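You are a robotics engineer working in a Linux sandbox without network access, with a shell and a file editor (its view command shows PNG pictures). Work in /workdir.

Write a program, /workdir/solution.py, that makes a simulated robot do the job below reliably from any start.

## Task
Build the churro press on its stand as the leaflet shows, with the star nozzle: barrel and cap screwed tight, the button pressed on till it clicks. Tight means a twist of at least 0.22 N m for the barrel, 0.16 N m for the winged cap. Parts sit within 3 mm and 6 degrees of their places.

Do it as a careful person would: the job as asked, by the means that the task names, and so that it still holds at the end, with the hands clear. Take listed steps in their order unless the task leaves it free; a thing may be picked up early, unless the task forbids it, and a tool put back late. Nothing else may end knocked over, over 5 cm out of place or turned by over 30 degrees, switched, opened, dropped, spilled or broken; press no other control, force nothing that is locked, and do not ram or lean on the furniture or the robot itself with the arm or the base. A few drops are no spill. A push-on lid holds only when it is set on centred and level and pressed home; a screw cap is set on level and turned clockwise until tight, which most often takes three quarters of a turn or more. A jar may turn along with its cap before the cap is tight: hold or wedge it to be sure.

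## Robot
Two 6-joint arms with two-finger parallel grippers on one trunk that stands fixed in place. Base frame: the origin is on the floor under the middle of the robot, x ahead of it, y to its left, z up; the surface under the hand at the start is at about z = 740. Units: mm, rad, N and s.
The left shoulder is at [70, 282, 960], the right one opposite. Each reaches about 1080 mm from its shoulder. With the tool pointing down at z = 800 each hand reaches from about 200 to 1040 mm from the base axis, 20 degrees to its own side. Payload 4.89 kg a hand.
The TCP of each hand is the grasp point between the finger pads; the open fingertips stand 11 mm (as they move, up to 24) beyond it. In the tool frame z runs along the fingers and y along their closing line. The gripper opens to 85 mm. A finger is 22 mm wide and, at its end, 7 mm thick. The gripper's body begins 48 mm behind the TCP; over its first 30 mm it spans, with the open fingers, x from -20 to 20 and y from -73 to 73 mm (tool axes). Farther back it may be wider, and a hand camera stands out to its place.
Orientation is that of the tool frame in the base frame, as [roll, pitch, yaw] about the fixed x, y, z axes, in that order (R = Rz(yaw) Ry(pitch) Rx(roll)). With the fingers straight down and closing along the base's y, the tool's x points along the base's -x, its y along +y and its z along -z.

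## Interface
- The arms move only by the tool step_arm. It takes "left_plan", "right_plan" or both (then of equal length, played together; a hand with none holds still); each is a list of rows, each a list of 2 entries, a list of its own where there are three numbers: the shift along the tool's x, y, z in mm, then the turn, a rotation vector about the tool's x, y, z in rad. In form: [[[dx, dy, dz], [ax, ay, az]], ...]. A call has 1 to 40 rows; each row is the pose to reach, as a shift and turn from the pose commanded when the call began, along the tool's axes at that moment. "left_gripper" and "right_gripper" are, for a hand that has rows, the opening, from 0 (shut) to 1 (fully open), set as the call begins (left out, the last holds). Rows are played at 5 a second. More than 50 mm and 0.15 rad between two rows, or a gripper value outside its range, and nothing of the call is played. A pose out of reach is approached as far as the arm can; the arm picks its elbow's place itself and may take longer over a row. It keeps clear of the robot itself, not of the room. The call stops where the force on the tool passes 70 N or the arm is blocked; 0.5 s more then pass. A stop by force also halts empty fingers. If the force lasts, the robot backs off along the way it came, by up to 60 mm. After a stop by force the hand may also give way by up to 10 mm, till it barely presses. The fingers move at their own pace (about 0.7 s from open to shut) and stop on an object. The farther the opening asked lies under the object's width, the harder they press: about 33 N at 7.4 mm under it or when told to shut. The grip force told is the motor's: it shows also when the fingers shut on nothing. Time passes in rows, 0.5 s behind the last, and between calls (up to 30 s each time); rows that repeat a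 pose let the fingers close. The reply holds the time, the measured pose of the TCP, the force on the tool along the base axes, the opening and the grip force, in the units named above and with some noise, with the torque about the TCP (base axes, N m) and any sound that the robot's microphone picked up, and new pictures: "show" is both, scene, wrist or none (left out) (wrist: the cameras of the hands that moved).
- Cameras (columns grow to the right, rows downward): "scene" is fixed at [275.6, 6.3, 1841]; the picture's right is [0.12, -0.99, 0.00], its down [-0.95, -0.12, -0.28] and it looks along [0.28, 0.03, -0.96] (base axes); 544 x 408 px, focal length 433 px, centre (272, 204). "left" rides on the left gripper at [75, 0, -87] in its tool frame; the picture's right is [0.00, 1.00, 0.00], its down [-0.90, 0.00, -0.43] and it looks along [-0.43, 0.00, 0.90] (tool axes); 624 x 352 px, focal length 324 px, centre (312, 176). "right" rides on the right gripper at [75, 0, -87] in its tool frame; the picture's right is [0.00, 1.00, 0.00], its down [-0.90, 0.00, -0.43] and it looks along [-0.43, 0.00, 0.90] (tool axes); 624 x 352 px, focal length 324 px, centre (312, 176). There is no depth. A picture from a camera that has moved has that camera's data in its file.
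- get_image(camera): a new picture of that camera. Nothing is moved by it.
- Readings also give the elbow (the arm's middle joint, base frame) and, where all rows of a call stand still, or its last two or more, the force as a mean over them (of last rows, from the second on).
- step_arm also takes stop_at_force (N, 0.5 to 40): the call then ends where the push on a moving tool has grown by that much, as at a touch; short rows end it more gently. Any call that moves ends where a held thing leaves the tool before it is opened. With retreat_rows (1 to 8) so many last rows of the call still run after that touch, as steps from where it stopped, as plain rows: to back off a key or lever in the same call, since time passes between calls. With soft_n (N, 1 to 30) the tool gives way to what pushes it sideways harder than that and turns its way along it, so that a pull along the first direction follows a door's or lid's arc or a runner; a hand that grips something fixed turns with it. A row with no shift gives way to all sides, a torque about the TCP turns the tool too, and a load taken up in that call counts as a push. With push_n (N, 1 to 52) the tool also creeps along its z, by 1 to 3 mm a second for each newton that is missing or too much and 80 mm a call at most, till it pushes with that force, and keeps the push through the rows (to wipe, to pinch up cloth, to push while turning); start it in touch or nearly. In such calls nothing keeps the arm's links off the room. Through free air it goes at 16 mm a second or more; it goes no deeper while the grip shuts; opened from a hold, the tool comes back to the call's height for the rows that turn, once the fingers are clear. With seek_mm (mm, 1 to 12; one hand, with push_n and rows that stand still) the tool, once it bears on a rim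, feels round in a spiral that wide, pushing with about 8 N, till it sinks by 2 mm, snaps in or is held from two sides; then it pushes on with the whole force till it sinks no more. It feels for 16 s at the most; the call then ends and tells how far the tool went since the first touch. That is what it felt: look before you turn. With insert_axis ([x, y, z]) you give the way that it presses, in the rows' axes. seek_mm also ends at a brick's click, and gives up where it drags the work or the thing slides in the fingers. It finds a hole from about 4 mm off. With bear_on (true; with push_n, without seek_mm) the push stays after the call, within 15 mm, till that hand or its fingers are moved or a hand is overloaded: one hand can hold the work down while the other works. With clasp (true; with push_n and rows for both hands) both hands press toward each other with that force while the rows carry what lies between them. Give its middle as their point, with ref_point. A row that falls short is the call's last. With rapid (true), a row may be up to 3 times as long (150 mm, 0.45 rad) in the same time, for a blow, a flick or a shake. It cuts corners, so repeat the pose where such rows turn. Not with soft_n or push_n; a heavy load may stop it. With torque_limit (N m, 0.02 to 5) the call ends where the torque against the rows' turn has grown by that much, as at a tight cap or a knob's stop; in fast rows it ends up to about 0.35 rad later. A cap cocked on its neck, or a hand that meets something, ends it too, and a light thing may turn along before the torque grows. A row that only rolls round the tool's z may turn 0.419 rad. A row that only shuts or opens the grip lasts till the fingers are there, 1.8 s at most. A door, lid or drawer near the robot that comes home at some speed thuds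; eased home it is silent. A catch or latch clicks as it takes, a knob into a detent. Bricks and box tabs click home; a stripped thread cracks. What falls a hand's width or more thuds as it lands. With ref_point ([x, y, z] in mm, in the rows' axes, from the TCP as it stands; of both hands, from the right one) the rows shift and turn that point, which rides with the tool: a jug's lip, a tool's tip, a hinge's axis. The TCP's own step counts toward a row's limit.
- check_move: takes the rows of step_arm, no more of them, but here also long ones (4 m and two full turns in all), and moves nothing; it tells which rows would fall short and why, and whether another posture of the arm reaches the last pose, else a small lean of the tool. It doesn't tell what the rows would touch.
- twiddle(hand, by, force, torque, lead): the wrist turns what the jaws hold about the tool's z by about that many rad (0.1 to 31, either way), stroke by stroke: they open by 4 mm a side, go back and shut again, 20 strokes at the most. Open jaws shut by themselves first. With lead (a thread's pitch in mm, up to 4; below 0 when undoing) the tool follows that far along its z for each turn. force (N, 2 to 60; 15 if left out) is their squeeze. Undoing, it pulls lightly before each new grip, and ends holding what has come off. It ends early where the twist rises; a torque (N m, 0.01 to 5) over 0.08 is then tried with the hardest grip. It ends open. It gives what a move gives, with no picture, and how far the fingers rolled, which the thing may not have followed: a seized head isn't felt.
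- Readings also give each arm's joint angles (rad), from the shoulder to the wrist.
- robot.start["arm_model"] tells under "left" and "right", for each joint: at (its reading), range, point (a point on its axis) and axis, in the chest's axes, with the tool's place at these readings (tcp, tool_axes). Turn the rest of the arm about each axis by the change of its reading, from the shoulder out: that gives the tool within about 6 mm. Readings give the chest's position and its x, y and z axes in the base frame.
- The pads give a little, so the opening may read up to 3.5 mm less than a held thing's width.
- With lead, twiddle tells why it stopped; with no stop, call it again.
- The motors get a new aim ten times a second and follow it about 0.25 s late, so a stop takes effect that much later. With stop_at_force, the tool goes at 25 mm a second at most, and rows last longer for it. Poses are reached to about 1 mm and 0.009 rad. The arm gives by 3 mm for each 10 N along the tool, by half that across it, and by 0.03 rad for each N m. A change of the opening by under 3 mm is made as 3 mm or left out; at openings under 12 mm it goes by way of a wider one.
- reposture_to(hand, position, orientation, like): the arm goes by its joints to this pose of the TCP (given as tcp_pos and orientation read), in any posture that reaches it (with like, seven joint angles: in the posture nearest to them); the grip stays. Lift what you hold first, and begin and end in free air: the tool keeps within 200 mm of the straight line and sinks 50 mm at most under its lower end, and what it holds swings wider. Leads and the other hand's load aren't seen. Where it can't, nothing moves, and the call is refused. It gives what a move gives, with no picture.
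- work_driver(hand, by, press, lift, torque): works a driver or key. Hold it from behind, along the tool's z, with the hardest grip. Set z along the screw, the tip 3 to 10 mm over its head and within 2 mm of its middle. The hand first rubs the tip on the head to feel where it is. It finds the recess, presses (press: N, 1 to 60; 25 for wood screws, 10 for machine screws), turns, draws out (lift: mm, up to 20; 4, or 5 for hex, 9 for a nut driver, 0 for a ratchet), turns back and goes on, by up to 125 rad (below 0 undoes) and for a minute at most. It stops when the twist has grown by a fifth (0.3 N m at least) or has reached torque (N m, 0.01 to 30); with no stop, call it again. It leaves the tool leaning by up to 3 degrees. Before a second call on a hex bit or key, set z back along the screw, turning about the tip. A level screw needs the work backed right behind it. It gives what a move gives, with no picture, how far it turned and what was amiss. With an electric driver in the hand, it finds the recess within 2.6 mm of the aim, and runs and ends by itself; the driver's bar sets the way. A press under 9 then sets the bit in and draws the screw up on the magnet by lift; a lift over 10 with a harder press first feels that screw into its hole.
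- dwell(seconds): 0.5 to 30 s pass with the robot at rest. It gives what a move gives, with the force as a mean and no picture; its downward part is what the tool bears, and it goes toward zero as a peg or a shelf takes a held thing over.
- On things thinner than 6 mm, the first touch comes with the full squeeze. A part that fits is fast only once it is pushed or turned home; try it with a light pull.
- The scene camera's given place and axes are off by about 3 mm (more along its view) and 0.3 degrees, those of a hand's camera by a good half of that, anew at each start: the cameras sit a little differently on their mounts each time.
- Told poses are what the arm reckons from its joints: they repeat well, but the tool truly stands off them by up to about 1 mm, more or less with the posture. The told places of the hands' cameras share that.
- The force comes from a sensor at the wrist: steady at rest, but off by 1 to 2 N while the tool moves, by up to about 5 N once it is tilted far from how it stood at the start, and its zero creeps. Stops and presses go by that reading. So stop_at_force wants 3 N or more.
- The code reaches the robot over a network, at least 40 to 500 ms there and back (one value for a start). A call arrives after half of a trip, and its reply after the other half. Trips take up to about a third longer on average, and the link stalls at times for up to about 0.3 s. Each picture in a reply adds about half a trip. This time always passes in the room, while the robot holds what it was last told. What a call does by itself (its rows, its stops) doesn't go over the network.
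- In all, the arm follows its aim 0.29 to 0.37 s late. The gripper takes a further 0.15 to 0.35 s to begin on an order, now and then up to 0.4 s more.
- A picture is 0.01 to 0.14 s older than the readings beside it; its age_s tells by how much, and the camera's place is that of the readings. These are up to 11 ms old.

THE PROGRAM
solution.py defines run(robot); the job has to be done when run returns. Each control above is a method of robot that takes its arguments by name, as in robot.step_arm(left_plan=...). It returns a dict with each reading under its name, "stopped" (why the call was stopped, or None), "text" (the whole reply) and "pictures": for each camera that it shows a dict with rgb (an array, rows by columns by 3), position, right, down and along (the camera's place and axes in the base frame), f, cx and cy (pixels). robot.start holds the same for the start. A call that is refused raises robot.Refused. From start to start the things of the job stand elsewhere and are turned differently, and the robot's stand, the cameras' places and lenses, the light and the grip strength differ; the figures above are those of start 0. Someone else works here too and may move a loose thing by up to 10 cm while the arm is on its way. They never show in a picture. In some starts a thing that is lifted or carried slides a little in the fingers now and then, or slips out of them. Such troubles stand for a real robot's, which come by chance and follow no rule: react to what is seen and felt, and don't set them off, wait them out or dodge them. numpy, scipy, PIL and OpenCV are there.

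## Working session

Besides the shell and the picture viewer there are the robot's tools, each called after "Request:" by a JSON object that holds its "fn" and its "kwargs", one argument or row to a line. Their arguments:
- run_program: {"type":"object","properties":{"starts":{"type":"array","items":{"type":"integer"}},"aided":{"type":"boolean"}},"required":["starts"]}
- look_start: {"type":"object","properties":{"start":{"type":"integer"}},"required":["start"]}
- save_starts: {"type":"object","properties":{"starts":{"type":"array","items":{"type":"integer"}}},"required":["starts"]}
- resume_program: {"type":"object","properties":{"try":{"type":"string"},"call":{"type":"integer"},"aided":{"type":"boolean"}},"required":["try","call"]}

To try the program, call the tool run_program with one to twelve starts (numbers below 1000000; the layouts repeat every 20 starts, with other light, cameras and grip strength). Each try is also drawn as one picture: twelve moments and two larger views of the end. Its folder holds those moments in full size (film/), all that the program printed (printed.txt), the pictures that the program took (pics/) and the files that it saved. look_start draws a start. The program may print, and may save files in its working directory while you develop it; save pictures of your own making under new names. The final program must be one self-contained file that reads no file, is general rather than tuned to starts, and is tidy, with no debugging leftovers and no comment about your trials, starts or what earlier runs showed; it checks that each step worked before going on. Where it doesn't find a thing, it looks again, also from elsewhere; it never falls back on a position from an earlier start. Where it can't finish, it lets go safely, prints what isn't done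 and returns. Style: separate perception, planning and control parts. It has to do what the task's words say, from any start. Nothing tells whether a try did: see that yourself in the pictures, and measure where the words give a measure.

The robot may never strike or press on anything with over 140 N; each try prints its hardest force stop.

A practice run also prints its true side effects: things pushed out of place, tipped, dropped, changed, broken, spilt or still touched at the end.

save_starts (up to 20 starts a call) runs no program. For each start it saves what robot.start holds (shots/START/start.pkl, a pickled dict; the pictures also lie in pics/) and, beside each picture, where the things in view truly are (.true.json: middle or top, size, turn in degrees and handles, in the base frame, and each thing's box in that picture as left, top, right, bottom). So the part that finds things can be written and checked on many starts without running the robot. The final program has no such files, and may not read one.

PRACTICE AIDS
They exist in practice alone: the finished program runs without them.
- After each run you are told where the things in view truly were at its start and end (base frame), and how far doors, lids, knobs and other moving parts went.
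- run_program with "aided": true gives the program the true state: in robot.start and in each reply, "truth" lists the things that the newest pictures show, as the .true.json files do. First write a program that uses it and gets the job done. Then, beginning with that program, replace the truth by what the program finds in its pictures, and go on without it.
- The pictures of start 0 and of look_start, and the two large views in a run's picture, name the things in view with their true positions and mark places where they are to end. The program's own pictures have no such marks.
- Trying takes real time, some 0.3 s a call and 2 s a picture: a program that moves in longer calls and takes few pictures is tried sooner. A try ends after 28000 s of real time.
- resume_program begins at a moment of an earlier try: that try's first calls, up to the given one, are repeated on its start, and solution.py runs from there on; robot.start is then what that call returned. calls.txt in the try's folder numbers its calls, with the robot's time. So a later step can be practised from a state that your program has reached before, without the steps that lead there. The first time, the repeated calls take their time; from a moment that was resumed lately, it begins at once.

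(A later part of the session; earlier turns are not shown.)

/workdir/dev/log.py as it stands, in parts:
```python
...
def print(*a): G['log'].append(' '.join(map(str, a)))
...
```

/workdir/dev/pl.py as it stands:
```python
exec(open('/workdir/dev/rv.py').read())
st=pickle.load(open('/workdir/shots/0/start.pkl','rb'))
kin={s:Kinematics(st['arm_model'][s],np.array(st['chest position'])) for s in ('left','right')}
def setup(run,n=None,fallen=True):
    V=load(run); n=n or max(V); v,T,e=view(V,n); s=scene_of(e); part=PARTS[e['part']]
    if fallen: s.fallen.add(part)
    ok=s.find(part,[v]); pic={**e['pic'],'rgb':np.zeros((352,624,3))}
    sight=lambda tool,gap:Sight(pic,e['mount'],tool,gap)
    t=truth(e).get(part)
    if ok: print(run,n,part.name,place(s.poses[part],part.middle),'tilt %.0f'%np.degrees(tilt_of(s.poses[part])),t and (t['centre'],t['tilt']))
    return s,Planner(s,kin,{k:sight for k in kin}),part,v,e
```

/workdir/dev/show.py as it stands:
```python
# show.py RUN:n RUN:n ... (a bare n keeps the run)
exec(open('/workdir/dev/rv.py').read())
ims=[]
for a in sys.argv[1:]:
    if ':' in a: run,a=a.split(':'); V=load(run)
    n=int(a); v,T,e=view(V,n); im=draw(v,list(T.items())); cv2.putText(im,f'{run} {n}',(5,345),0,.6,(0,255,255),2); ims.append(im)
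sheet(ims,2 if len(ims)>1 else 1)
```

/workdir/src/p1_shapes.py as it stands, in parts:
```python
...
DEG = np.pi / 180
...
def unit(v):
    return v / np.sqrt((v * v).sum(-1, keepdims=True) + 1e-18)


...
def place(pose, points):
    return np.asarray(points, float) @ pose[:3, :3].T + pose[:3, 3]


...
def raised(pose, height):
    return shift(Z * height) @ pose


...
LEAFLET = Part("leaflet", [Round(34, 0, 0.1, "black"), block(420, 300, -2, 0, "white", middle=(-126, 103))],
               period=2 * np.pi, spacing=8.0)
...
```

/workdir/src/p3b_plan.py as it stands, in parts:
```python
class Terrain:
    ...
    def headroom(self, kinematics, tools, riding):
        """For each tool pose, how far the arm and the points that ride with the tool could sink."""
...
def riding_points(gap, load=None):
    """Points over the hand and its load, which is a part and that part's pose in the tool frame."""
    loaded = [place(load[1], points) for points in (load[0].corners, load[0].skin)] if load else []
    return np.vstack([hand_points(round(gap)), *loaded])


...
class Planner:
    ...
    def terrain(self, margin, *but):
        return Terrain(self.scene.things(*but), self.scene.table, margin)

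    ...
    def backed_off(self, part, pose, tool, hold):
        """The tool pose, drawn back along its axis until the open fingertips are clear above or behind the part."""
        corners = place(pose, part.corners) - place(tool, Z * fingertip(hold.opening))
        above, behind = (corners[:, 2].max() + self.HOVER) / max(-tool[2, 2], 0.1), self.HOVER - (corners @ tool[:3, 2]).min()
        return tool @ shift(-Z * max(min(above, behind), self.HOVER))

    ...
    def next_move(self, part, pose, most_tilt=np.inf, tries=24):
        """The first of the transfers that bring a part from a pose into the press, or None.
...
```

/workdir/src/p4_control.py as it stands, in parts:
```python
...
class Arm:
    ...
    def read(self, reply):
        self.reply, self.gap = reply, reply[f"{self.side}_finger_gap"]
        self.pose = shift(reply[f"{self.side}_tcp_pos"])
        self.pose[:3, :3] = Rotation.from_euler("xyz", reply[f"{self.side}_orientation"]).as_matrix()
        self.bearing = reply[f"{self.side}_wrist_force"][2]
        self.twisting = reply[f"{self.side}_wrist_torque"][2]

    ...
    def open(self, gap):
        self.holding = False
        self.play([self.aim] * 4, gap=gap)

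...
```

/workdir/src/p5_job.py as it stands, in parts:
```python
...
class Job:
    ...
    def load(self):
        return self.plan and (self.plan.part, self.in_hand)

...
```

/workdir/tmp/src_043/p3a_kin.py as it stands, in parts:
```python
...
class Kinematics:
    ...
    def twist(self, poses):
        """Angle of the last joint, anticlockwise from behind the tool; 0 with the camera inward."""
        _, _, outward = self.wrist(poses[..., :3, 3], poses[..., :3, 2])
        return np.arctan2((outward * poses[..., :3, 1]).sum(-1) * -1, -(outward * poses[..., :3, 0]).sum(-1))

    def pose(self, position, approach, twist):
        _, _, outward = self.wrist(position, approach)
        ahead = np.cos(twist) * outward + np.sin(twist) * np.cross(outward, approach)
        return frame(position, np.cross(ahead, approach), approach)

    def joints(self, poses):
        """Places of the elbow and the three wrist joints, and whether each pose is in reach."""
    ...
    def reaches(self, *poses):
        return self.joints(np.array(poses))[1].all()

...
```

Request:
{"fn": "run_program", "kwargs": {
  "starts": [84,85,86,87,88,89,90,91,92,93,94,95],
  "aided": true
}}

```text
start 84: the program ran to its end; ended at 928 s after 390 calls; force stops 0; side effects: none; picture: runs/048_start84/film.png
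truly, at the start (base frame, mm): churro press stand middle [834.0, 42.0, 753.0], turned -22.0 degrees; nozzle ring middle [543.0, 258.0, 754.0], turned -80.0 degrees; star nozzle middle [650.0, 232.0, 745.0], turned -80.0 degrees; white seal middle [680.0, 423.0, 754.0], turned -122.0 degrees; plunger middle [648.0, 129.0, 837.0], turned -106.0 degrees; wooden handle middle [726.0, -193.0, 748.0], turned -103.0 degrees; barrel middle [569.0, -195.0, 764.0], turned 105.0 degrees; winged cap middle [547.0, 25.0, 749.0], turned -21.0 degrees; black button middle [490.0, 164.0, 748.0], turned 112.0 degrees; round nozzle middle [670.0, 310.0, 745.0], turned -90.0 degrees; seal rest middle [680.0, 423.0, 746.0], turned -122.0 degrees; square nozzle middle [750.0, 355.0, 745.0], turned -90.0 degrees; leaflet middle [930.0, 418.0, 873.0], turned -82.0 degrees
truly, at the end (base frame, mm): churro press stand middle [814.0, 62.0, 753.0], turned -22.0 degrees; nozzle ring middle [814.0, 62.0, 770.0], turned -83.0 degrees; wooden handle middle [815.0, 62.0, 951.0], turned -23.0 degrees; barrel middle [814.0, 62.0, 840.0], turned 71.0 degrees; winged cap middle [814.0, 62.0, 902.0], turned -23.0 degrees; black button middle [815.0, 62.0, 967.0], turned 107.0 degrees
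nozzle ring: it slipped out of the fingers
wooden handle: it slipped out of the fingers
wooden handle: it doesn't go in
[390 p75 t928] END built 9 cpu 67

start 85: the program ran to its end; ended at 871 s after 382 calls; force stops 0; side effects: none; picture: runs/048_start85/film.png
truly, at the start (base frame, mm): churro press stand middle [650.0, 18.0, 753.0], turned -89.0 degrees; nozzle ring middle [581.0, 162.0, 754.0], turned 77.0 degrees; star nozzle middle [416.0, 122.0, 745.0], turned 123.0 degrees; white seal middle [617.0, 265.0, 754.0], turned -76.0 degrees; plunger middle [601.0, -144.0, 837.0], turned 142.0 degrees; wooden handle middle [436.0, -187.0, 748.0], turned -7.0 degrees; barrel middle [497.0, -79.0, 764.0], turned 124.0 degrees; winged cap middle [807.0, -73.0, 749.0], turned 47.0 degrees; black button middle [543.0, -250.0, 748.0], turned 47.0 degrees; round nozzle middle [720.0, 210.0, 745.0], turned -90.0 degrees; seal rest middle [617.0, 265.0, 746.0], turned -76.0 degrees; square nozzle middle [800.0, 255.0, 745.0], turned -90.0 degrees; leaflet middle [1010.0, 257.0, 873.0], turned -93.0 degrees
truly, at the end (base frame, mm): churro press stand middle [650.0, 18.0, 753.0], turned -89.0 degrees; nozzle ring middle [650.0, 18.0, 770.0], turned 89.0 degrees; star nozzle middle [650.0, 18.0, 765.0], turned 132.0 degrees; white seal middle [650.0, 19.0, 772.0], turned -65.0 degrees; plunger middle [649.0, 18.0, 872.0], turned -162.0 degrees; wooden handle middle [649.0, 18.0, 951.0], turned 91.0 degrees; barrel middle [650.0, 18.0, 840.0], turned 63.0 degrees; winged cap middle [650.0, 18.0, 902.0], turned 93.0 degrees; black button middle [649.0, 18.0, 967.0], turned 65.0 degrees
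seal: dev drop
plunger: dev drop
[382 p75 t871] END built 9 cpu 86

start 86: the program ran to its end; ended at 1109 s after 450 calls; force stops 0; side effects: none; picture: runs/048_start86/film.png
truly, at the start (base frame, mm): churro press stand middle [725.0, 102.0, 753.0], turned -99.0 degrees; nozzle ring middle [590.0, 258.0, 754.0], turned -143.0 degrees; star nozzle middle [523.0, 379.0, 745.0], turned -95.0 degrees; white seal middle [627.0, 392.0, 754.0], turned -122.0 degrees; plunger middle [641.0, -25.0, 837.0], turned 132.0 degrees; wooden handle middle [878.0, -70.0, 748.0], turned 2.0 degrees; barrel middle [758.0, -267.0, 764.0], turned -22.0 degrees; winged cap middle [897.0, 48.0, 749.0], turned 9.0 degrees; black button middle [577.0, -6.0, 748.0], turned 115.0 degrees; round nozzle middle [720.0, 310.0, 745.0], turned -90.0 degrees; square nozzle middle [800.0, 355.0, 745.0], turned -90.0 degrees; seal rest middle [627.0, 392.0, 746.0], turned -122.0 degrees; leaflet middle [989.0, 431.0, 873.0], turned -92.0 degrees
truly, at the end (base frame, mm): churro press stand middle [725.0, 102.0, 753.0], turned -99.0 degrees; nozzle ring middle [725.0, 102.0, 770.0], turned -161.0 degrees; plunger middle [725.0, 102.0, 872.0], turned 141.0 degrees; wooden handle middle [725.0, 102.0, 951.0], turned 77.0 degrees; barrel middle [725.0, 102.0, 840.0], turned -9.0 degrees; winged cap middle [725.0, 102.0, 902.0], turned 81.0 degrees; black button middle [725.0, 102.0, 967.0], turned -20.0 degrees
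seal: dev drop
wooden handle: dev drop
button: dev drop
[450 p88 t1109] END built 9 cpu 115

start 87: the program ran to its end; ended at 1026 s after 420 calls; force stops 0; side effects: none; picture: runs/048_start87/film.png
truly, at the start (base frame, mm): churro press stand middle [698.0, 120.0, 753.0], turned 176.0 degrees; nozzle ring middle [368.0, 263.0, 754.0], turned 96.0 degrees; star nozzle middle [575.0, 238.0, 745.0], turned -73.0 degrees; white seal middle [546.0, 368.0, 754.0], turned -121.0 degrees; plunger middle [567.0, -26.0, 837.0], turned 73.0 degrees; wooden handle middle [516.0, 84.0, 748.0], turned -49.0 degrees; barrel middle [416.0, -242.0, 764.0], turned -153.0 degrees; winged cap middle [736.0, -99.0, 749.0], turned 139.0 degrees; black button middle [484.0, -71.0, 748.0], turned 101.0 degrees; round nozzle middle [670.0, 310.0, 745.0], turned -90.0 degrees; square nozzle middle [750.0, 355.0, 745.0], turned -90.0 degrees; seal rest middle [546.0, 368.0, 746.0], turned -121.0 degrees; leaflet middle [973.0, 296.0, 873.0], turned -85.0 degrees
truly, at the end (base frame, mm): churro press stand middle [698.0, 120.0, 753.0], turned 176.0 degrees; nozzle ring middle [698.0, 120.0, 770.0], turned 54.0 degrees; plunger middle [698.0, 120.0, 872.0], turned 79.0 degrees; wooden handle middle [698.0, 120.0, 951.0], turned -7.0 degrees; barrel middle [698.0, 120.0, 840.0], turned 141.0 degrees; winged cap middle [698.0, 120.0, 902.0], turned 177.0 degrees; black button middle [698.0, 120.0, 967.0], turned 108.0 degrees; seal rest middle [545.0, 368.0, 746.0], turned -121.0 degrees
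nozzle ring: dev drop
star nozzle: dev drop
seal: dev drop
wooden handle: dev drop
[420 p84 t1026] END built 9 cpu 89

start 88: the program ran to its end; ended at 892 s after 347 calls; force stops 0; side effects: none; picture: runs/048_start88/film.png
truly, at the start (base frame, mm): churro press stand middle [613.0, 5.0, 753.0], turned 149.0 degrees; nozzle ring middle [790.0, 39.0, 754.0], turned 171.0 degrees; star nozzle middle [610.0, 161.0, 745.0], turned -142.0 degrees; white seal middle [697.0, 321.0, 754.0], turned -112.0 degrees; plunger middle [777.0, -346.0, 837.0], turned -132.0 degrees; wooden handle middle [424.0, -90.0, 748.0], turned -43.0 degrees; barrel middle [533.0, -342.0, 764.0], turned 179.0 degrees; winged cap middle [746.0, -230.0, 749.0], turned 65.0 degrees; black button middle [660.0, -361.0, 748.0], turned 179.0 degrees; round nozzle middle [720.0, 160.0, 745.0], turned -90.0 degrees; seal rest middle [697.0, 321.0, 746.0], turned -112.0 degrees; square nozzle middle [800.0, 205.0, 745.0], turned -90.0 degrees
truly, at the end (base frame, mm): churro press stand middle [613.0, 5.0, 753.0], turned 149.0 degrees; nozzle ring middle [613.0, 5.0, 770.0], turned 148.0 degrees; star nozzle middle [613.0, 5.0, 765.0], turned -154.0 degrees; white seal middle [612.0, 7.0, 772.0], turned -159.0 degrees; barrel middle [613.0, 5.0, 840.0], turned -165.0 degrees; winged cap middle [613.0, 5.0, 902.0], turned -35.0 degrees
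nozzle ring: dev drop
seal: dev drop
[347 p62 t891] END built 9 cpu 56

start 89: the program ran to its end; ended at 1079 s after 483 calls; force stops 0; side effects: none; picture: runs/048_start89/film.png
truly, at the start (base frame, mm): churro press stand middle [849.0, -36.0, 753.0], turned -106.0 degrees; nozzle ring middle [570.0, 215.0, 754.0], turned -7.0 degrees; star nozzle middle [528.0, 409.0, 745.0], turned 84.0 degrees; white seal middle [625.0, 358.0, 754.0], turned -60.0 degrees; plunger middle [732.0, -251.0, 837.0], turned 50.0 degrees; wooden handle middle [442.0, -70.0, 748.0], turned 38.0 degrees; barrel middle [759.0, 118.0, 764.0], turned -155.0 degrees; winged cap middle [576.0, -380.0, 749.0], turned 71.0 degrees; black button middle [690.0, -53.0, 748.0], turned 99.0 degrees; seal rest middle [625.0, 358.0, 746.0], turned -60.0 degrees; round nozzle middle [720.0, 210.0, 745.0], turned -90.0 degrees; square nozzle middle [800.0, 255.0, 745.0], turned -90.0 degrees; leaflet middle [1018.0, 340.0, 873.0], turned -94.0 degrees
truly, at the end (base frame, mm): churro press stand middle [811.0, -55.0, 753.0], turned -106.0 degrees; nozzle ring middle [811.0, -55.0, 770.0], turned -48.0 degrees; wooden handle middle [811.0, -55.0, 951.0], turned 74.0 degrees; barrel middle [811.0, -55.0, 840.0], turned -162.0 degrees; winged cap middle [811.0, -55.0, 902.0], turned 73.0 degrees; black button middle [811.0, -55.0, 967.0], turned 102.0 degrees
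nozzle ring: dev drop
seal: dev drop
seal: it doesn't lie in the fingers as it should
barrel: dev drop
[483 p88 t1079] END built 9 cpu 95

start 90: the program ran to its end; ended at 771 s after 381 calls; force stops 0; side effects: none; picture: runs/048_start90/film.png
truly, at the start (base frame, mm): churro press stand middle [563.0, 27.0, 753.0], turned -19.0 degrees; nozzle ring middle [709.0, 118.0, 754.0], turned 28.0 degrees; star nozzle middle [762.0, -17.0, 745.0], turned 140.0 degrees; white seal middle [542.0, 189.0, 754.0], turned -58.0 degrees; plunger middle [843.0, -201.0, 837.0], turned -28.0 degrees; wooden handle middle [468.0, -125.0, 748.0], turned -31.0 degrees; barrel middle [671.0, -333.0, 764.0], turned -126.0 degrees; winged cap middle [673.0, -142.0, 749.0], turned 100.0 degrees; black button middle [504.0, -292.0, 748.0], turned -57.0 degrees; seal rest middle [542.0, 189.0, 746.0], turned -58.0 degrees; round nozzle middle [670.0, 210.0, 745.0], turned -90.0 degrees; square nozzle middle [750.0, 255.0, 745.0], turned -90.0 degrees
truly, at the end (base frame, mm): churro press stand middle [563.0, 27.0, 753.0], turned -20.0 degrees; nozzle ring middle [563.0, 27.0, 770.0], turned 39.0 degrees; star nozzle middle [564.0, 27.0, 765.0], turned 140.0 degrees; white seal middle [563.0, 28.0, 772.0], turned -80.0 degrees; wooden handle middle [564.0, 26.0, 951.0], turned -19.0 degrees; barrel middle [563.0, 27.0, 840.0], turned -80.0 degrees; winged cap middle [563.0, 27.0, 902.0], turned 155.0 degrees; black button middle [563.0, 26.0, 967.0], turned -31.0 degrees
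plunger: it slipped out of the fingers
[381 p64 t771] END built 9 cpu 73

start 91: the program ran to its end; ended at 868 s after 298 calls; force stops 0; side effects: none; picture: runs/048_start91/film.png
truly, at the start (base frame, mm): churro press stand middle [897.0, 11.0, 753.0], turned 4.0 degrees; nozzle ring middle [776.0, 462.0, 754.0], turned -134.0 degrees; star nozzle middle [664.0, 126.0, 745.0], turned -119.0 degrees; white seal middle [600.0, 300.0, 754.0], turned -116.0 degrees; plunger middle [756.0, 110.0, 837.0], turned -101.0 degrees; wooden handle middle [569.0, -283.0, 748.0], turned -90.0 degrees; barrel middle [561.0, 58.0, 764.0], turned 98.0 degrees; winged cap middle [696.0, -115.0, 749.0], turned 19.0 degrees; black button middle [835.0, -166.0, 748.0], turned 7.0 degrees; seal rest middle [600.0, 300.0, 746.0], turned -116.0 degrees; round nozzle middle [720.0, 260.0, 745.0], turned -90.0 degrees; square nozzle middle [800.0, 305.0, 745.0], turned -90.0 degrees; leaflet middle [955.0, 365.0, 873.0], turned -95.0 degrees
truly, at the end (base frame, mm): churro press stand middle [777.0, -9.0, 753.0], turned 4.0 degrees; nozzle ring middle [777.0, -9.0, 770.0], turned -178.0 degrees; plunger middle [757.0, 107.0, 837.0], turned -104.0 degrees; wooden handle middle [569.0, -283.0, 748.0], turned -90.0 degrees; barrel middle [777.0, -9.0, 840.0], turned 57.0 degrees; winged cap middle [696.0, -115.0, 749.0], turned 19.0 degrees; black button middle [835.0, -166.0, 748.0], turned 7.0 degrees; round nozzle middle [720.0, 260.0, 745.0], turned -90.0 degrees; square nozzle middle [800.0, 305.0, 745.0], turned -90.0 degrees; seal rest middle [600.0, 299.0, 746.0], turned -116.0 degrees; leaflet middle [955.0, 365.0, 873.0], turned -95.0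 degrees
plunger: no way was found for the hand
plunger: no way was found for the hand
plunger: no way was found for the hand
Stopped, because the plunger couldn't be put in place. Not done: plunger, winged cap, wooden handle, button
[298 p69 t868] END built 5 cpu 246

start 92: the program ran to its end; ended at 623 s after 260 calls; force stops 0; side effects: none; picture: runs/048_start92/film.png
truly, at the start (base frame, mm): churro press stand middle [691.0, 10.0, 753.0], turned -90.0 degrees; nozzle ring middle [540.0, 173.0, 754.0], turned -83.0 degrees; star nozzle middle [463.0, 258.0, 745.0], turned 58.0 degrees; white seal middle [629.0, 316.0, 754.0], turned -62.0 degrees; plunger middle [704.0, -167.0, 837.0], turned 171.0 degrees; wooden handle middle [571.0, -114.0, 748.0], turned -73.0 degrees; barrel middle [895.0, 4.0, 764.0], turned -89.0 degrees; winged cap middle [926.0, -167.0, 749.0], turned -82.0 degrees; black button middle [534.0, -226.0, 748.0], turned -85.0 degrees; round nozzle middle [670.0, 210.0, 745.0], turned -90.0 degrees; seal rest middle [629.0, 316.0, 746.0], turned -62.0 degrees; square nozzle middle [750.0, 255.0, 745.0], turned -90.0 degrees
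truly, at the end (base frame, mm): churro press stand middle [691.0, 10.0, 753.0], turned -90.0 degrees; nozzle ring middle [691.0, 10.0, 770.0], turned -91.0 degrees; plunger middle [698.0, 92.0, 940.0], turned -176.0 degrees; wooden handle middle [571.0, -114.0, 748.0], turned -73.0 degrees; barrel middle [691.0, 10.0, 840.0], turned -70.0 degrees; winged cap middle [926.0, -167.0, 749.0], turned -82.0 degrees; black button middle [534.0, -226.0, 748.0], turned -85.0 degrees
seal: dev drop
plunger: dev drop
Stopped, because the plunger is nowhere to be seen. Not done: plunger, winged cap, wooden handle, button
[260 p64 t623] END built 5 cpu 79

start 93: the program ran to its end; ended at 1182 s after 453 calls; force stops 0; side effects: none; picture: runs/048_start93/film.png
truly, at the start (base frame, mm): churro press stand middle [789.0, 124.0, 753.0], turned 7.0 degrees; nozzle ring middle [778.0, 420.0, 754.0], turned -147.0 degrees; star nozzle middle [513.0, 193.0, 745.0], turned 130.0 degrees; white seal middle [574.0, 294.0, 754.0], turned -75.0 degrees; plunger middle [583.0, -73.0, 837.0], turned 143.0 degrees; wooden handle middle [814.0, -315.0, 748.0], turned 142.0 degrees; barrel middle [956.0, 28.0, 764.0], turned 178.0 degrees; winged cap middle [773.0, -57.0, 749.0], turned 159.0 degrees; black button middle [909.0, -150.0, 748.0], turned -94.0 degrees; seal rest middle [574.0, 294.0, 746.0], turned -75.0 degrees; round nozzle middle [770.0, 260.0, 745.0], turned -90.0 degrees; square nozzle middle [850.0, 305.0, 745.0], turned -90.0 degrees
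truly, at the end (base frame, mm): churro press stand middle [789.0, 124.0, 753.0], turned 7.0 degrees; nozzle ring middle [789.0, 124.0, 770.0], turned -175.0 degrees; wooden handle middle [789.0, 124.0, 951.0], turned -174.0 degrees; barrel middle [789.0, 124.0, 840.0], turned 104.0 degrees; winged cap middle [789.0, 124.0, 902.0], turned -173.0 degrees; black button middle [789.0, 124.0, 967.0], turned -74.0 degrees; seal rest middle [575.0, 294.0, 746.0], turned -74.0 degrees
barrel: dev drop
barrel: it slipped out of the fingers
wooden handle: dev drop
button: dev drop
[453 p88 t1182] END built 9 cpu 123

start 94: the program ran to its end; ended at 1108 s after 431 calls; force stops 0; side effects: none; picture: runs/048_start94/film.png
truly, at the start (base frame, mm): churro press stand middle [841.0, 41.0, 753.0], turned -99.0 degrees; nozzle ring middle [638.0, -86.0, 754.0], turned -104.0 degrees; star nozzle middle [500.0, 143.0, 745.0], turned -14.0 degrees; white seal middle [633.0, 220.0, 754.0], turned -59.0 degrees; plunger middle [943.0, -92.0, 837.0], turned -80.0 degrees; wooden handle middle [613.0, 122.0, 748.0], turned -59.0 degrees; barrel middle [673.0, -367.0, 764.0], turned -116.0 degrees; winged cap middle [806.0, -170.0, 749.0], turned -22.0 degrees; black button middle [620.0, -221.0, 748.0], turned 133.0 degrees; seal rest middle [633.0, 220.0, 746.0], turned -59.0 degrees; round nozzle middle [770.0, 160.0, 745.0], turned -90.0 degrees; square nozzle middle [850.0, 205.0, 745.0], turned -90.0 degrees
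truly, at the end (base frame, mm): churro press stand middle [757.0, 15.0, 753.0], turned -99.0 degrees; nozzle ring middle [758.0, 15.0, 770.0], turned -100.0 degrees; plunger middle [758.0, 15.0, 872.0], turned -64.0 degrees; wooden handle middle [758.0, 15.0, 951.0], turned -99.0 degrees; barrel middle [758.0, 15.0, 840.0], turned -67.0 degrees; winged cap middle [758.0, 15.0, 902.0], turned 81.0 degrees; black button middle [758.0, 15.0, 967.0], turned 147.0 degrees
it slipped out of the fingers
seal: the arm didn't get where it was sent: stopped in row 1 (left hand): the held thing left the tool; the co
seal: dev drop
wooden handle: dev drop
wooden handle: it slipped out of the fingers
[431 p85 t1107] END built 9 cpu 89

start 95: the program ran to its end; ended at 1169 s after 467 calls; force stops 0; side effects: none; picture: runs/048_start95/film.png
truly, at the start (base frame, mm): churro press stand middle [555.0, 68.0, 753.0], turned 17.0 degrees; nozzle ring middle [475.0, 233.0, 754.0], turned 94.0 degrees; star nozzle middle [794.0, 157.0, 745.0], turned -24.0 degrees; white seal middle [535.0, 317.0, 754.0], turned -125.0 degrees; plunger middle [802.0, -122.0, 837.0], turned 108.0 degrees; wooden handle middle [780.0, -269.0, 748.0], turned -66.0 degrees; barrel middle [458.0, -171.0, 764.0], turned 88.0 degrees; winged cap middle [691.0, 95.0, 749.0], turned 93.0 degrees; black button middle [377.0, -196.0, 748.0], turned 67.0 degrees; round nozzle middle [670.0, 210.0, 745.0], turned -90.0 degrees; seal rest middle [535.0, 317.0, 746.0], turned -125.0 degrees; square nozzle middle [750.0, 255.0, 745.0], turned -90.0 degrees
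truly, at the end (base frame, mm): churro press stand middle [555.0, 68.0, 753.0], turned 17.0 degrees; nozzle ring middle [555.0, 68.0, 770.0], turned 75.0 degrees; plunger middle [555.0, 68.0, 872.0], turned 133.0 degrees; wooden handle middle [555.0, 68.0, 951.0], turned 16.0 degrees; barrel middle [555.0, 68.0, 840.0], turned 77.0 degrees; winged cap middle [555.0, 68.0, 902.0], turned -162.0 degrees; black button middle [555.0, 68.0, 967.0], turned 72.0 degrees; seal rest middle [573.0, 397.0, 746.0], turned -107.0 degrees
 was sent: stopped in row 12 (left hand): the arm was blocked; the comm
winged cap: the arm didn't get where it was sent: stopped in row 4 (left hand): the arm was blocked (forearm o
wooden handle: dev drop
button: dev drop
[467 p94 t1169] END built 9 cpu 127
```

```bash
cd /workdir && python3 dev/st.py 048 | cut -c1-700 | grep -E "start(84|88|89|94|95)"; grep -n "== plunger" -A16 runs/048_start91/log.txt | cut -c1-170; grep "SHORT" runs/048_start9[45]/log.txt | cut -c1-600
```

```text
048_start84 ring@p13:OTHER MOVED stand [815.0, 63.0, 769.0] [814.0, 62.0, 753.0] | ring@p16:! stopped in row 17 (left hand): the held thing left the tool   | "nozzle ring: it slipped out of the fingers" | handle@p60:! stopped in row 9 (left hand): the held thing left the tool   | "wooden handle: it slipped out of the fingers" | handle@p66:seek | "wooden handle: it doesn't go in" | t928 END built 9 cpu 67 
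048_start88 ring@p11:! DEV DROP 9 11 at [-0.   0.4 47.1] | "nozzle ring: dev drop" | seal@p21:! DEV DROP 10 20 at [ 24.4 134.6  30. ] | "seal: dev drop" | t891 END built 9 cpu 56 
048_start89 ring@p13:OTHER MOVED stand [810.0, -56.0, 768.0] [811.0, -55.0, 753.0] | ring@p15:! DEV DROP 11 20 at [-155.1   68.5   37.1] | "nozzle ring: dev drop" | seal@p35:! DEV DROP 1 10 at [-185.6  412.4   26.1] | "seal: dev drop" | seal@p39:handNONE | "seal: it doesn't lie in the fingers as it should" | barrel@p44:notfound | barrel@p47:! DEV DROP 1 15 at [  6.2 199.2  42.6] | "barrel: dev drop" | t1079 END built 9 cpu 95 
048_start94 stand@p10:notfound | ring@p15:OTHER MOVED stand [758.0, 15.0, 768.0] [757.0, 15.0, 753.0] | "seal: it slipped out of the fingers" | seal@p28:! stopped in row 1 (left hand): the held thing left the tool   | "seal: the arm didn't get where it was sent: stopped in row 1 (left hand): the he" | seal@p32:! DEV DROP 0 19 at [-124.8  214.    25.8] | "seal: dev drop" | seal@p36:OTHER MOVED seal rest [632.0, 220.0, 746.0] [635.0, 214.0, 746.0] | barrel@p46:handNONE | handle@p68:! DEV DROP 14 21 at [-87.6 -10.3 196.3] | handle@p68:!  : thud  | "wooden handle: dev drop" | handle@p72:! stopped in row 10 (left hand): the held thing left the tool   | "wooden handle: it slipped out of the finger
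048_start95 nozzle@p17:! DEV DROP 9 15 at [103.   20.   57.4] | "star nozzle: dev drop" | cap@p49:! DEV DROP 22 25 at [-26.2  65.4 250. ] | cap@p49:!  : thud  | "winged cap: dev drop" | cap@p50:OTHER MOVED seal rest [535.0, 317.0, 746.0] [573.0, 397.0, 746.0] | cap@p56:! stopped in row 12 (left hand): the arm was blocked   | "winged cap: the arm didn't get where it was sent: stopped in row 12 (left hand):" | cap@p58:! stopped in row 12 (left hand): the arm was blocked   | "winged cap: the arm didn't get where it was sent: stopped in row 12 (left hand):" | cap@p60:! stopped in row 4 (left hand): the arm was blocked (forearm on something outside)   | "winged cap: the arm didn't get where it wa
139:[273 p63 t778] == plunger
140-[273 p63 t778]  plan ('left', True, 'lean15/15', 'tilt0>0', array([776.8,  -8.8, 780.5])) 0.4s
141-[275 p64 t784]  find plunger True 0.46 err[ 1.  -0.8 -0.4] tilt0/0 0.9s
142-[275 p64 t784]  plan ('left', True, 'lean15/15', 'tilt0>0', array([776.8,  -8.8, 780.5])) 0.2s
143-[277 p65 t789]  find plunger True 0.49 err[ 0.7 -0.5 -0.5] tilt0/0 1.3s
144-[281 p65 t802]  shut 12.0 27.4
145-[283 p66 t805]  hand 0.49 d [-0.1  0.4  0.1] [ 0.  -0.1  0.5] err[-0.5  0.2 -0.5] tilt0/0
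146-[284 p66 t807]   ! DEV DROP 1 17 at [-20.8 118.5  29.1]
147-plunger: dev drop
148-[290 p67 t819]  find plunger True 0.42 err[ 1.  -1.3 -0.4] tilt0/0 7.5s
149-[290 p67 t819]  plan ('left', True, 'lean15/15', 'tilt0>0', array([776.8,  -8.8, 780.5])) 0.2s
150-[292 p68 t830]  find plunger True 0.46 err[ 0.7 -1.1 -0.4] tilt0/0 6.9s
151-[292 p68 t830]  plan ('right', True, 'lean0/0', 'tilt0>0', array([776.8,  -8.8, 780.5])) 0.2s
152-[297 p69 t854]  find plunger True 0.41 err[-0.3 -0.8 -0.4] tilt0/0 11.0s
153-plunger: no way was found for the hand
154-[298 p69 t868]  plan ('left', True, 'lean15/15', 'tilt0>0', array([776.8,  -8.8, 780.5])) 0.3s
155-plunger: no way was found for the hand
runs/048_start94/log.txt:[101 p28 t269] SHORT left goal [621.9 233.6 792. ] [   0.    0. -100.] twist 44.0 at [622.5 233.4 792.1] q [  5.4  30.6   0.  107.6 138.1  90.3  44.3] elbow [273.9, 393.2, 1325.9] | 
runs/048_start95/log.txt:[255 p56 t647] SHORT left goal [687.8 418.4 787.7] [-38. -78. -50.] twist 22.0 at [666.6 375.7 818.3] q [ -8.4  29.3   0.  104.4 134.1  90.3  23.8] elbow [267.1, 444.0, 1330.9] | the left forearm leant on something, up to 34 N / stops so far: 1
runs/048_start95/log.txt:[263 p58 t674] SHORT left goal [687.7 418.6 787.7] [-38. -78. -50.] twist 22.0 at [665.7 374.6 819.2] q [ -8.4  29.2   0.  104.4 133.8  90.1  23.2] elbow [266.0, 443.0, 1330.8] | the left forearm leant on something, up to 29 N / stops so far: 2
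runs/048_start95/log.txt:[272 p60 t701] SHORT left goal [656.4 424.7 787.8] [  7. -86. -50.] twist 42.0 at [658.2 402.7 803.5] q [-30.8  39.5   0.  100.8 102.3  39.4  43.9] elbow [295.9, 553.1, 1287.9] | hardest press of base, trunk or arm so far: 68 N / stops so far: 3
```

```bash
cd /workdir && sed -n '/p56 t647.*stopped/,/== wooden/p' runs/048_start95/log.txt | grep -v SHORT | cut -c1-150 | head -24; ls runs/048_start95/film; python3 dev/show.py 048_start95:56 60
```

```text
00_0s.png
01_39s.png
02_87s.png
03_130s.png
04_194s.png
05_272s.png
06_419s.png
07_582s.png
08_758s.png
09_887s.png
10_1040s.png
11_1169s.png
```

View /workdir/runs/048_start95/film.png

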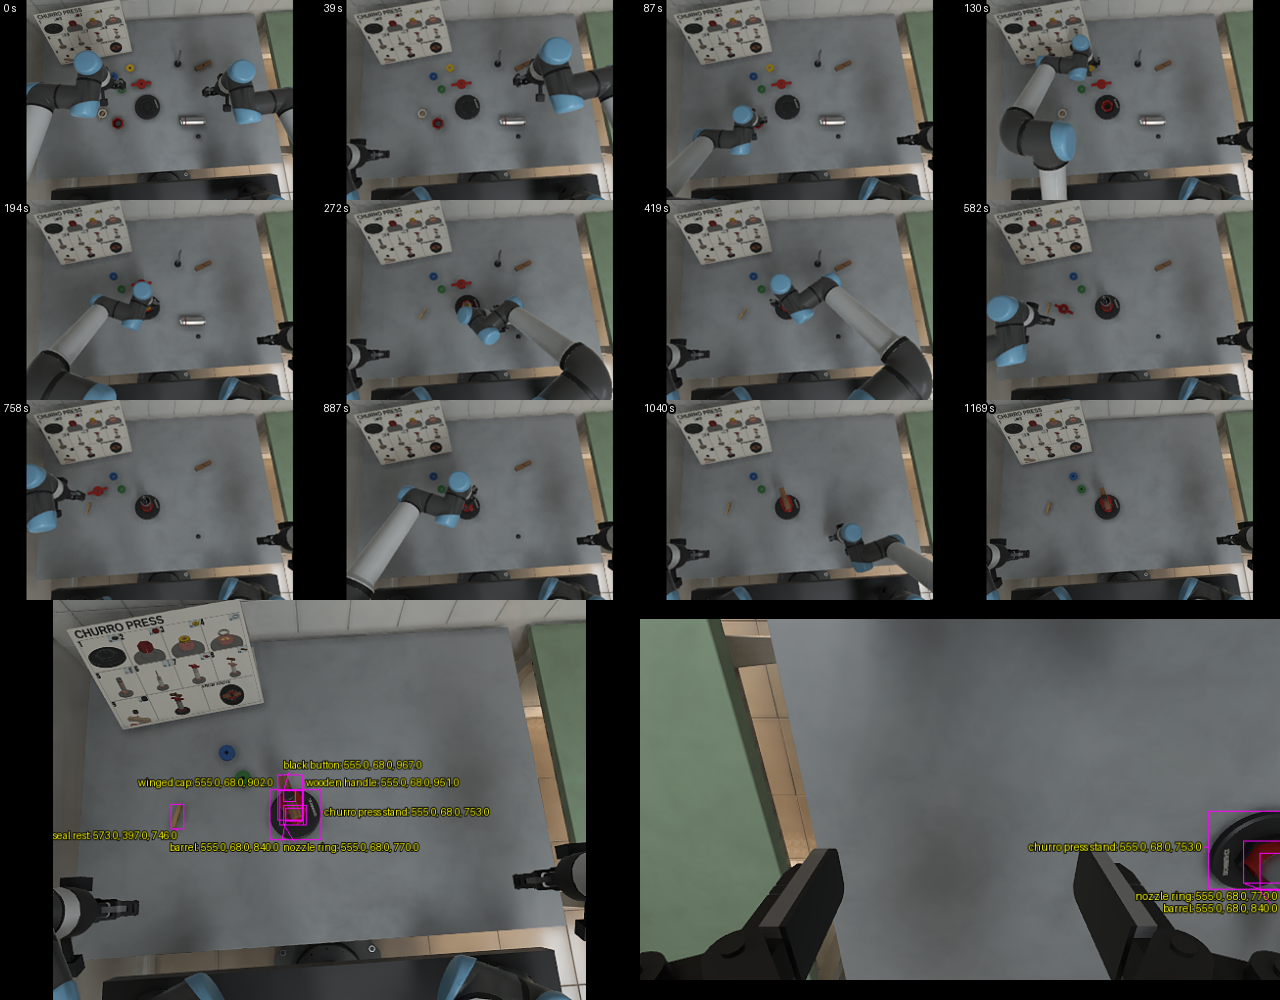

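```bash
cd /workdir && python3 - <<'E'
exec(open('dev/pl.py').read())
k=kin['left']; print(k.side_offset,k.wrist_offset,k.tool_length,k.upper,k.fore)
for pos,ap,tw in (([666.6,375.7,818.3],[-.38,-.78,-.5],22),([658.2,402.7,803.5],[.07,-.86,-.5],42)):
    p=k.pose(np.array(pos),unit(np.array(ap)),tw*DEG); J,ok=k.joints(p[None]); print([j[0].round() for j in J],ok)
V=load('048_start95'); L=V[56]['things']['leaflet']; print(place(L,LEAFLET.solids[1].corners)[:4].round())
print([t for t in V[1]['truth']+V[2]['truth']+V[3]['truth'] if 'leaf' in t['name']][:1])
E
grep -n "p5[0-9] \|p6[0-4] " runs/048_start95/log.txt | grep -v SHORT | cut -c1-150 | head -40
```

```text
-134.13222 99.95647 241.99235999999993 425.0222273163516 392.0460593147179
[array([ 354.,  542., 1242.]), array([ 651.,  665., 1018.]), array([ 702.,  541., 1018.]), array([758., 564., 939.])] [ True]
[array([ 291.,  558., 1289.]), array([504., 686., 985.]), array([573., 571., 985.]), array([641., 611., 925.])] [ True]
[[1051.  165. 1001.]
 [ 997.  582.  998.]
 [ 847.  560.  739.]
 [ 901.  144.  742.]]
107:[231 p50 t574]   OTHER MOVED seal rest [535.0, 317.0, 746.0] [573.0, 397.0, 746.0]
108:[231 p50 t574]  find winged cap True 0.36 err[ 0.2  1.  -0.1] tilt0/180 3.4s
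109:[231 p50 t574]  plan ('left', False, 'lean0/0', 'tilt0>0', array([662.2, 363. , 744. ])) 1.3s
110:[233 p51 t583]  find winged cap True 0.37 err[-1.2  1.8 -0.2] tilt0/180 3.4s
111:[233 p51 t583]  plan ('left', False, 'lean0/0', 'tilt0>0', array([660.8, 363.8, 744. ])) 0.8s
112:[235 p52 t594]  find winged cap True 0.32 err[-0.3  0.1 -0.4] tilt0/180 3.7s
113:[239 p52 t607]  shut 54.3 27.6
114:[241 p53 t609]  hand 0.22 d [ 0.2 -0.   0. ] [-0.  -0.   2.3] err[-0.1 -0.1 -0.2] tilt0/180
115:[243 p54 t613]  hand 0.23 d [0.1 0.  0. ] [ 0.   0.  -0.1] err[-0.2  0.3 -0.2] tilt0/180
116:[245 p54 t617]  touch True z740.1 [-0.1  0.1  0.9]
117:[247 p54 t621]  plan ('left', True, 'lean0/0', 'tilt0>0', array([554.5,  67.7, 904.8])) 0.1s
118:[250 p55 t628]  find winged cap True 0.48 err[  0.1   1.5 -14.2] tilt180/180 0.6s
119:[250 p55 t628]  plan ('left', False, 'lean60/60', 'tilt180>60', array([654.5, 360.7, 788.9])) 2.0s
120:[252 p56 t636]  find winged cap True 0.45 err[ -0.1   0.7 -14.4] tilt180/180 0.7s
121:[254 p56 t643]   ! stopped in row 12 (left hand): the arm was blocked  
124:[255 p56 t647]  plan ('left', False, 'lean60/60', 'tilt180>60', array([654.3, 359.9, 788.9])) 2.1s
125:[258 p57 t656]  find winged cap True 0.48 err[ -0.1   1.5 -14.1] tilt180/180 0.6s
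126:[258 p57 t656]  plan ('left', False, 'lean60/60', 'tilt180>60', array([654.3, 360.7, 788.9])) 1.9s
127:[260 p58 t664]  find winged cap True 0.45 err[ -0.1   0.8 -14.4] tilt180/180 0.6s
128:[262 p58 t671]   ! stopped in row 12 (left hand): the arm was blocked  
131:[263 p58 t674]  plan ('left', False, 'lean60/66', 'tilt180>60', array([657.1, 357.2, 788.9])) 2.2s
132:[266 p59 t683]  find winged cap True 0.50 err[  0.2   1.6 -14.1] tilt180/180 0.5s
133:[266 p59 t683]  plan ('left', False, 'lean60/66', 'tilt180>60', array([657.4, 358. , 788.9])) 1.7s
134:[269 p60 t694]  find winged cap True 0.43 err[  0.    0.6 -14.4] tilt180/180 0.6s
135:[271 p60 t700]   ! stopped in row 4 (left hand): the arm was blocked (forearm on something outside)  
138:[272 p60 t701]  plan ('left', False, 'lean45/75', 'tilt180>60', array([663. , 356.2, 788.9])) 1.4s
139:[276 p61 t712]  find winged cap True 0.52 err[  0.1   1.6 -14. ] tilt180/180 0.5s
140:[276 p61 t712]  plan ('left', False, 'lean45/75', 'tilt180>60', array([663.1, 357.2, 788.9])) 1.3s
141:[279 p62 t722]  find winged cap True 0.36 err[  0.3   0.7 -14.2] tilt180/180 0.8s
142:[283 p62 t734]  shut 54.8 27.9
143:[285 p63 t736]  hand SLID 0.47 d [-0.2  0.1  0. ] [-0.3 -0.  -0.4] err[ 0.6  0.2 -0.4] tilt180/180
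144:[287 p64 t743]  hand 0.42 d [0.1 0.1 0. ] [ 0.  0. -0.] err[0.6 0.6 0.5] tilt60/60
145:[289 p64 t747]  touch True z785.4 [-2.1 -1.1 -3.8]
146:[291 p64 t751]  plan ('left', False, 'lean30/30', 'tilt60>0', array([661.2, 364.4, 744. ])) 1.0sTraceback (most recent call last):
  File "<stdin>", line 6, in <module>
KeyError: 1
```

```bash
cd /workdir && python3 - <<'E'
import pickle,numpy as np,cv2
ims=[]
for k in range(20):
    p=pickle.load(open(f'shots/{k}/start.pkl','rb'))['pictures']['scene']; im=np.array(p['rgb'])[:,:,::-1].copy()
    im=cv2.convertScaleAbs(im,alpha=120/im.mean())
    R=np.array([p['right'],p['down'],p['along']]); 
    pr=lambda q:(lambda c:(int(p['cx']+p['f']*c[0]/c[2]),int(p['cy']+p['f']*c[1]/c[2])))(R@(np.array(q,float)-p['position']))
    for y in (-700,700): cv2.line(im,pr([200,y,740]),pr([1200,y,740]),(0,0,255),1)
    cv2.line(im,pr([1200,-700,740]),pr([1200,700,740]),(0,0,255),1)
    ims.append(cv2.resize(im,(300,225),interpolation=cv2.INTER_AREA))
cv2.imwrite('tmp/a.png',np.vstack([np.hstack(ims[k:k+5]) for k in range(0,20,5)]))
E
```

```text
(no output)
```

View /workdir/tmp/a.png

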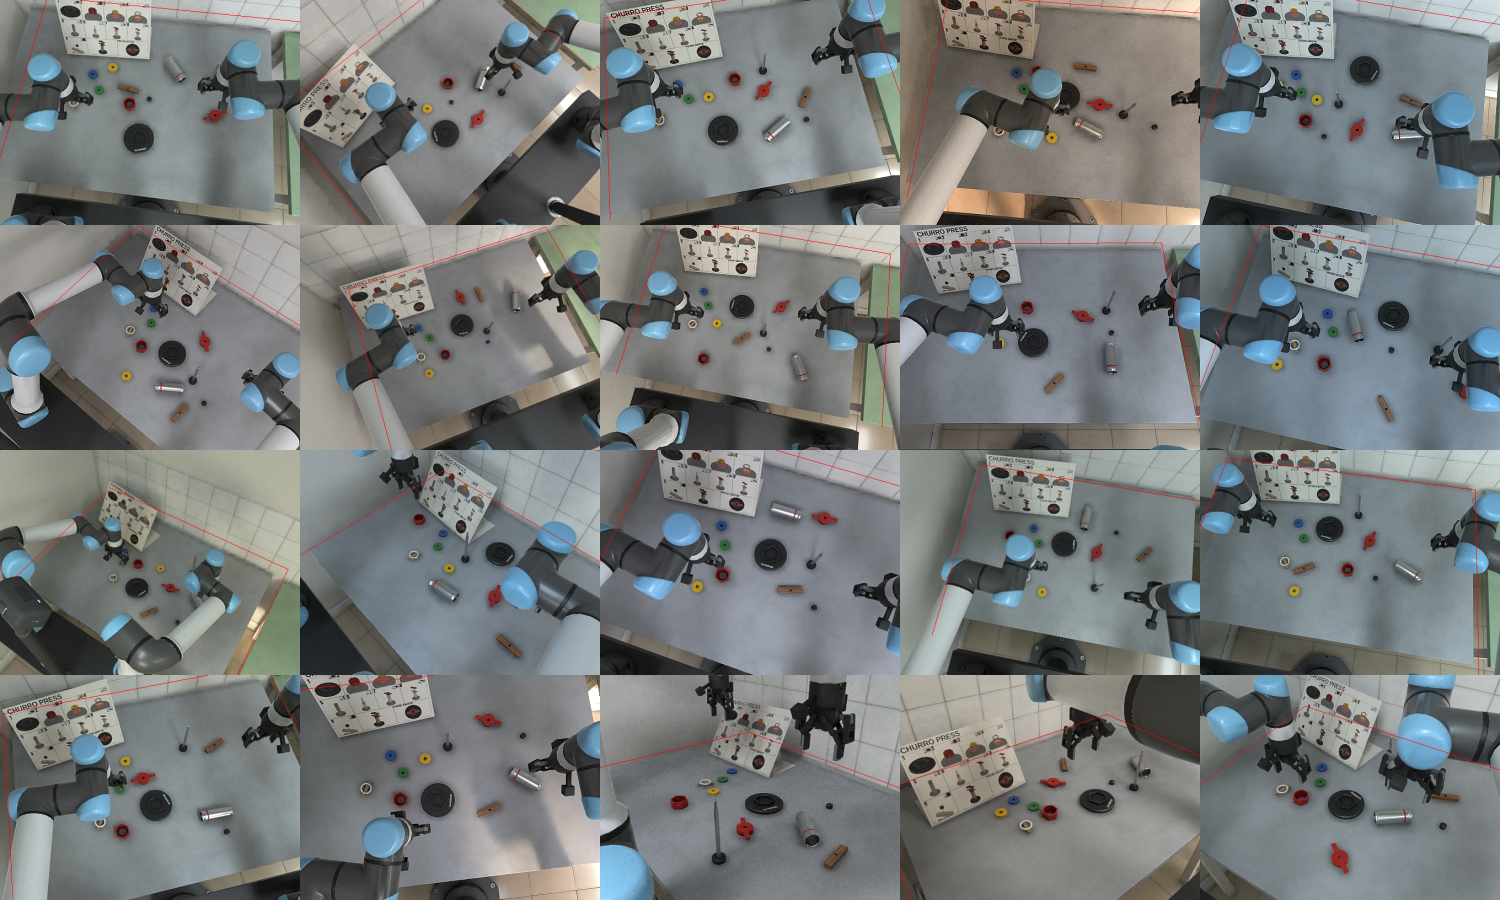

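```bash
cd /workdir && python3 - <<'E'
exec(open('dev/pl.py').read())
s,pl,part,v,e=setup('048_start91',69,False)
k=kin['right']; start=e['tool']; print(start[:3,3],start[:3,2],np.degrees(k.twist(start)))
J,ok=k.joints(start[None]); print(ok,np.linalg.norm(J[1][0]-k.base),k.upper+k.fore)
for m in (35,18,10,5): 
  for gap in (85,36): print(m,gap,pl.terrain(m).headroom(k,start[None],riding_points(gap)),end='; ')
print([k.reaches(raised(start,h)) for h in (0,10,20,40,60)])
plan=pl.next_move(part,s.poses[part]); t=s.poses[part]@plan.grasp; print(plan.side,t[:3,3],pl.backed_off(part,s.poses[part],t,plan.hold)[:3,3])
E
```

```text
048_start91 69 plunger [756.75 106.19 836.6 ] tilt 0 ([757.0, 107.0, 837.0], 0)
[758.6 105.3 977. ] [-0.   -0.01 -1.  ] 12.87057937321866
[False] 808.1672839872168 816.9386373173203
35 85 [58.14]; 35 36 [20.42]; 18 85 [91.6]; 18 36 [20.47]; 10 85 [91.67]; 10 36 [45.72]; 5 85 [91.7]; 5 36 [88.15]; [np.False_, np.False_, np.False_, np.False_, np.False_]
left [753.15 105.57 898.15] [733.29 101.79 974.25]
```

```bash
cd /workdir && python3 -c "
import pickle;s=pickle.load(open('shots/0/start.pkl','rb'));print(s['arm_model']['left']['range'])"; grep "DEV DROP" -A5 runs/048_start92/log.txt | tail -6 | cut -c1-130; python3 - <<'E'
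import cv2
im=cv2.imread('/workdir/runs/048_start92/film.png'); cv2.imwrite('/workdir/tmp/a.png',im[600:,:640])
E
grep -n "== seal" -A34 runs/048_start94/log.txt | cut -c1-170 | grep -v SHORT | head -24
```

```text
[[-2.96706, 2.96706], [-1.65806, 1.95477], [0.0, 0.0], [0.03491, 2.86234], [-1.15192, 4.76475], [-2.96706, 2.96706], [-3.05433, 3.05433]]
[214 p47 t483]   ! DEV DROP 16 19 at [  0.6 -21.  185.1]
plunger: dev drop
[220 p48 t494]  find plunger False -1.00  0.6s
[222 p49 t500]  find plunger False -1.00  0.0s
[224 p50 t504]  find plunger False -1.00  0.1s
[226 p51 t508]  find plunger False -1.00  4.4s
36:[88 p26 t237] == seal
37-[88 p26 t237]  plan ('left', True, 'lean0/0', 'tilt0>0', array([758.1,  14.7, 789.4])) 0.1s
38-[91 p27 t246]  find seal True 0.56 err[-0.7 -0.6  0.7] tilt0/0 0.2s
39-[91 p27 t246]  plan ('left', True, 'lean0/0', 'tilt0>0', array([758.1,  14.7, 789.4])) 0.2s
40-[93 p28 t252]  find seal True 0.50 err[ 0.3 -0.6  0.5] tilt0/0 0.3s
41-[97 p28 t263]  shut 8.7 30.7
42-seal: it slipped out of the fingers
43-[100 p28 t268]   ! stopped in row 1 (left hand): the held thing left the tool  
45-seal: the arm didn't get where it was sent: stopped in row 1 (left hand): the held thing left the tool; the commanded pose is now the measured one
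46-[105 p29 t280]  find seal True 0.40 err[-0.5 -1.2  0.8] tilt31/30 0.8s
47-[105 p29 t280]  plan ('left', True, 'lean31/0', 'tilt31>0', array([758.1,  14.7, 789.4])) 0.1s
48-[107 p30 t286]  find seal True 0.43 err[-0.8 -0.   0.8] tilt31/30 0.9s
49-[107 p30 t286]  plan ('left', True, 'lean31/0', 'tilt31>0', array([758.1,  14.7, 789.4])) 0.1s
50-[109 p31 t293]  find seal True 0.54 err[0.3 0.2 0.7] tilt31/30 0.7s
51-[113 p31 t305]  shut 8.4 30.9
52-[115 p32 t308]  hand 0.38 d [-0.1 -0.2 -0. ] [-0.  0.  0.] err[ 0.1 -0.2 -0.1] tilt31/29
53-[115 p32 t308]   ! DEV DROP 0 19 at [-124.8  214.    25.8]
54-seal: dev drop
55-[121 p33 t323]  find seal True 0.45 err[-0.4 -1.1  0.9] tilt34/34 0.8s
56-[121 p33 t323]  plan ('left', False, 'lean19/15', 'tilt34>0', array([585.6, 279.9, 744. ])) 1.1s
57-[123 p34 t328]  find seal True 0.44 err[-0.5 -1.1  0.8] tilt34/34 0.8s
58-[123 p34 t328]  plan ('left', False, 'lean19/15', 'tilt34>0', array([585.5, 279.9, 744. ])) 0.8s
59-[125 p35 t336]  find seal True 0.48 err[ 0.4 -0.5  0.7] tilt34/34 0.6s
60-[129 p35 t348]  shut 5.9 30.2
```

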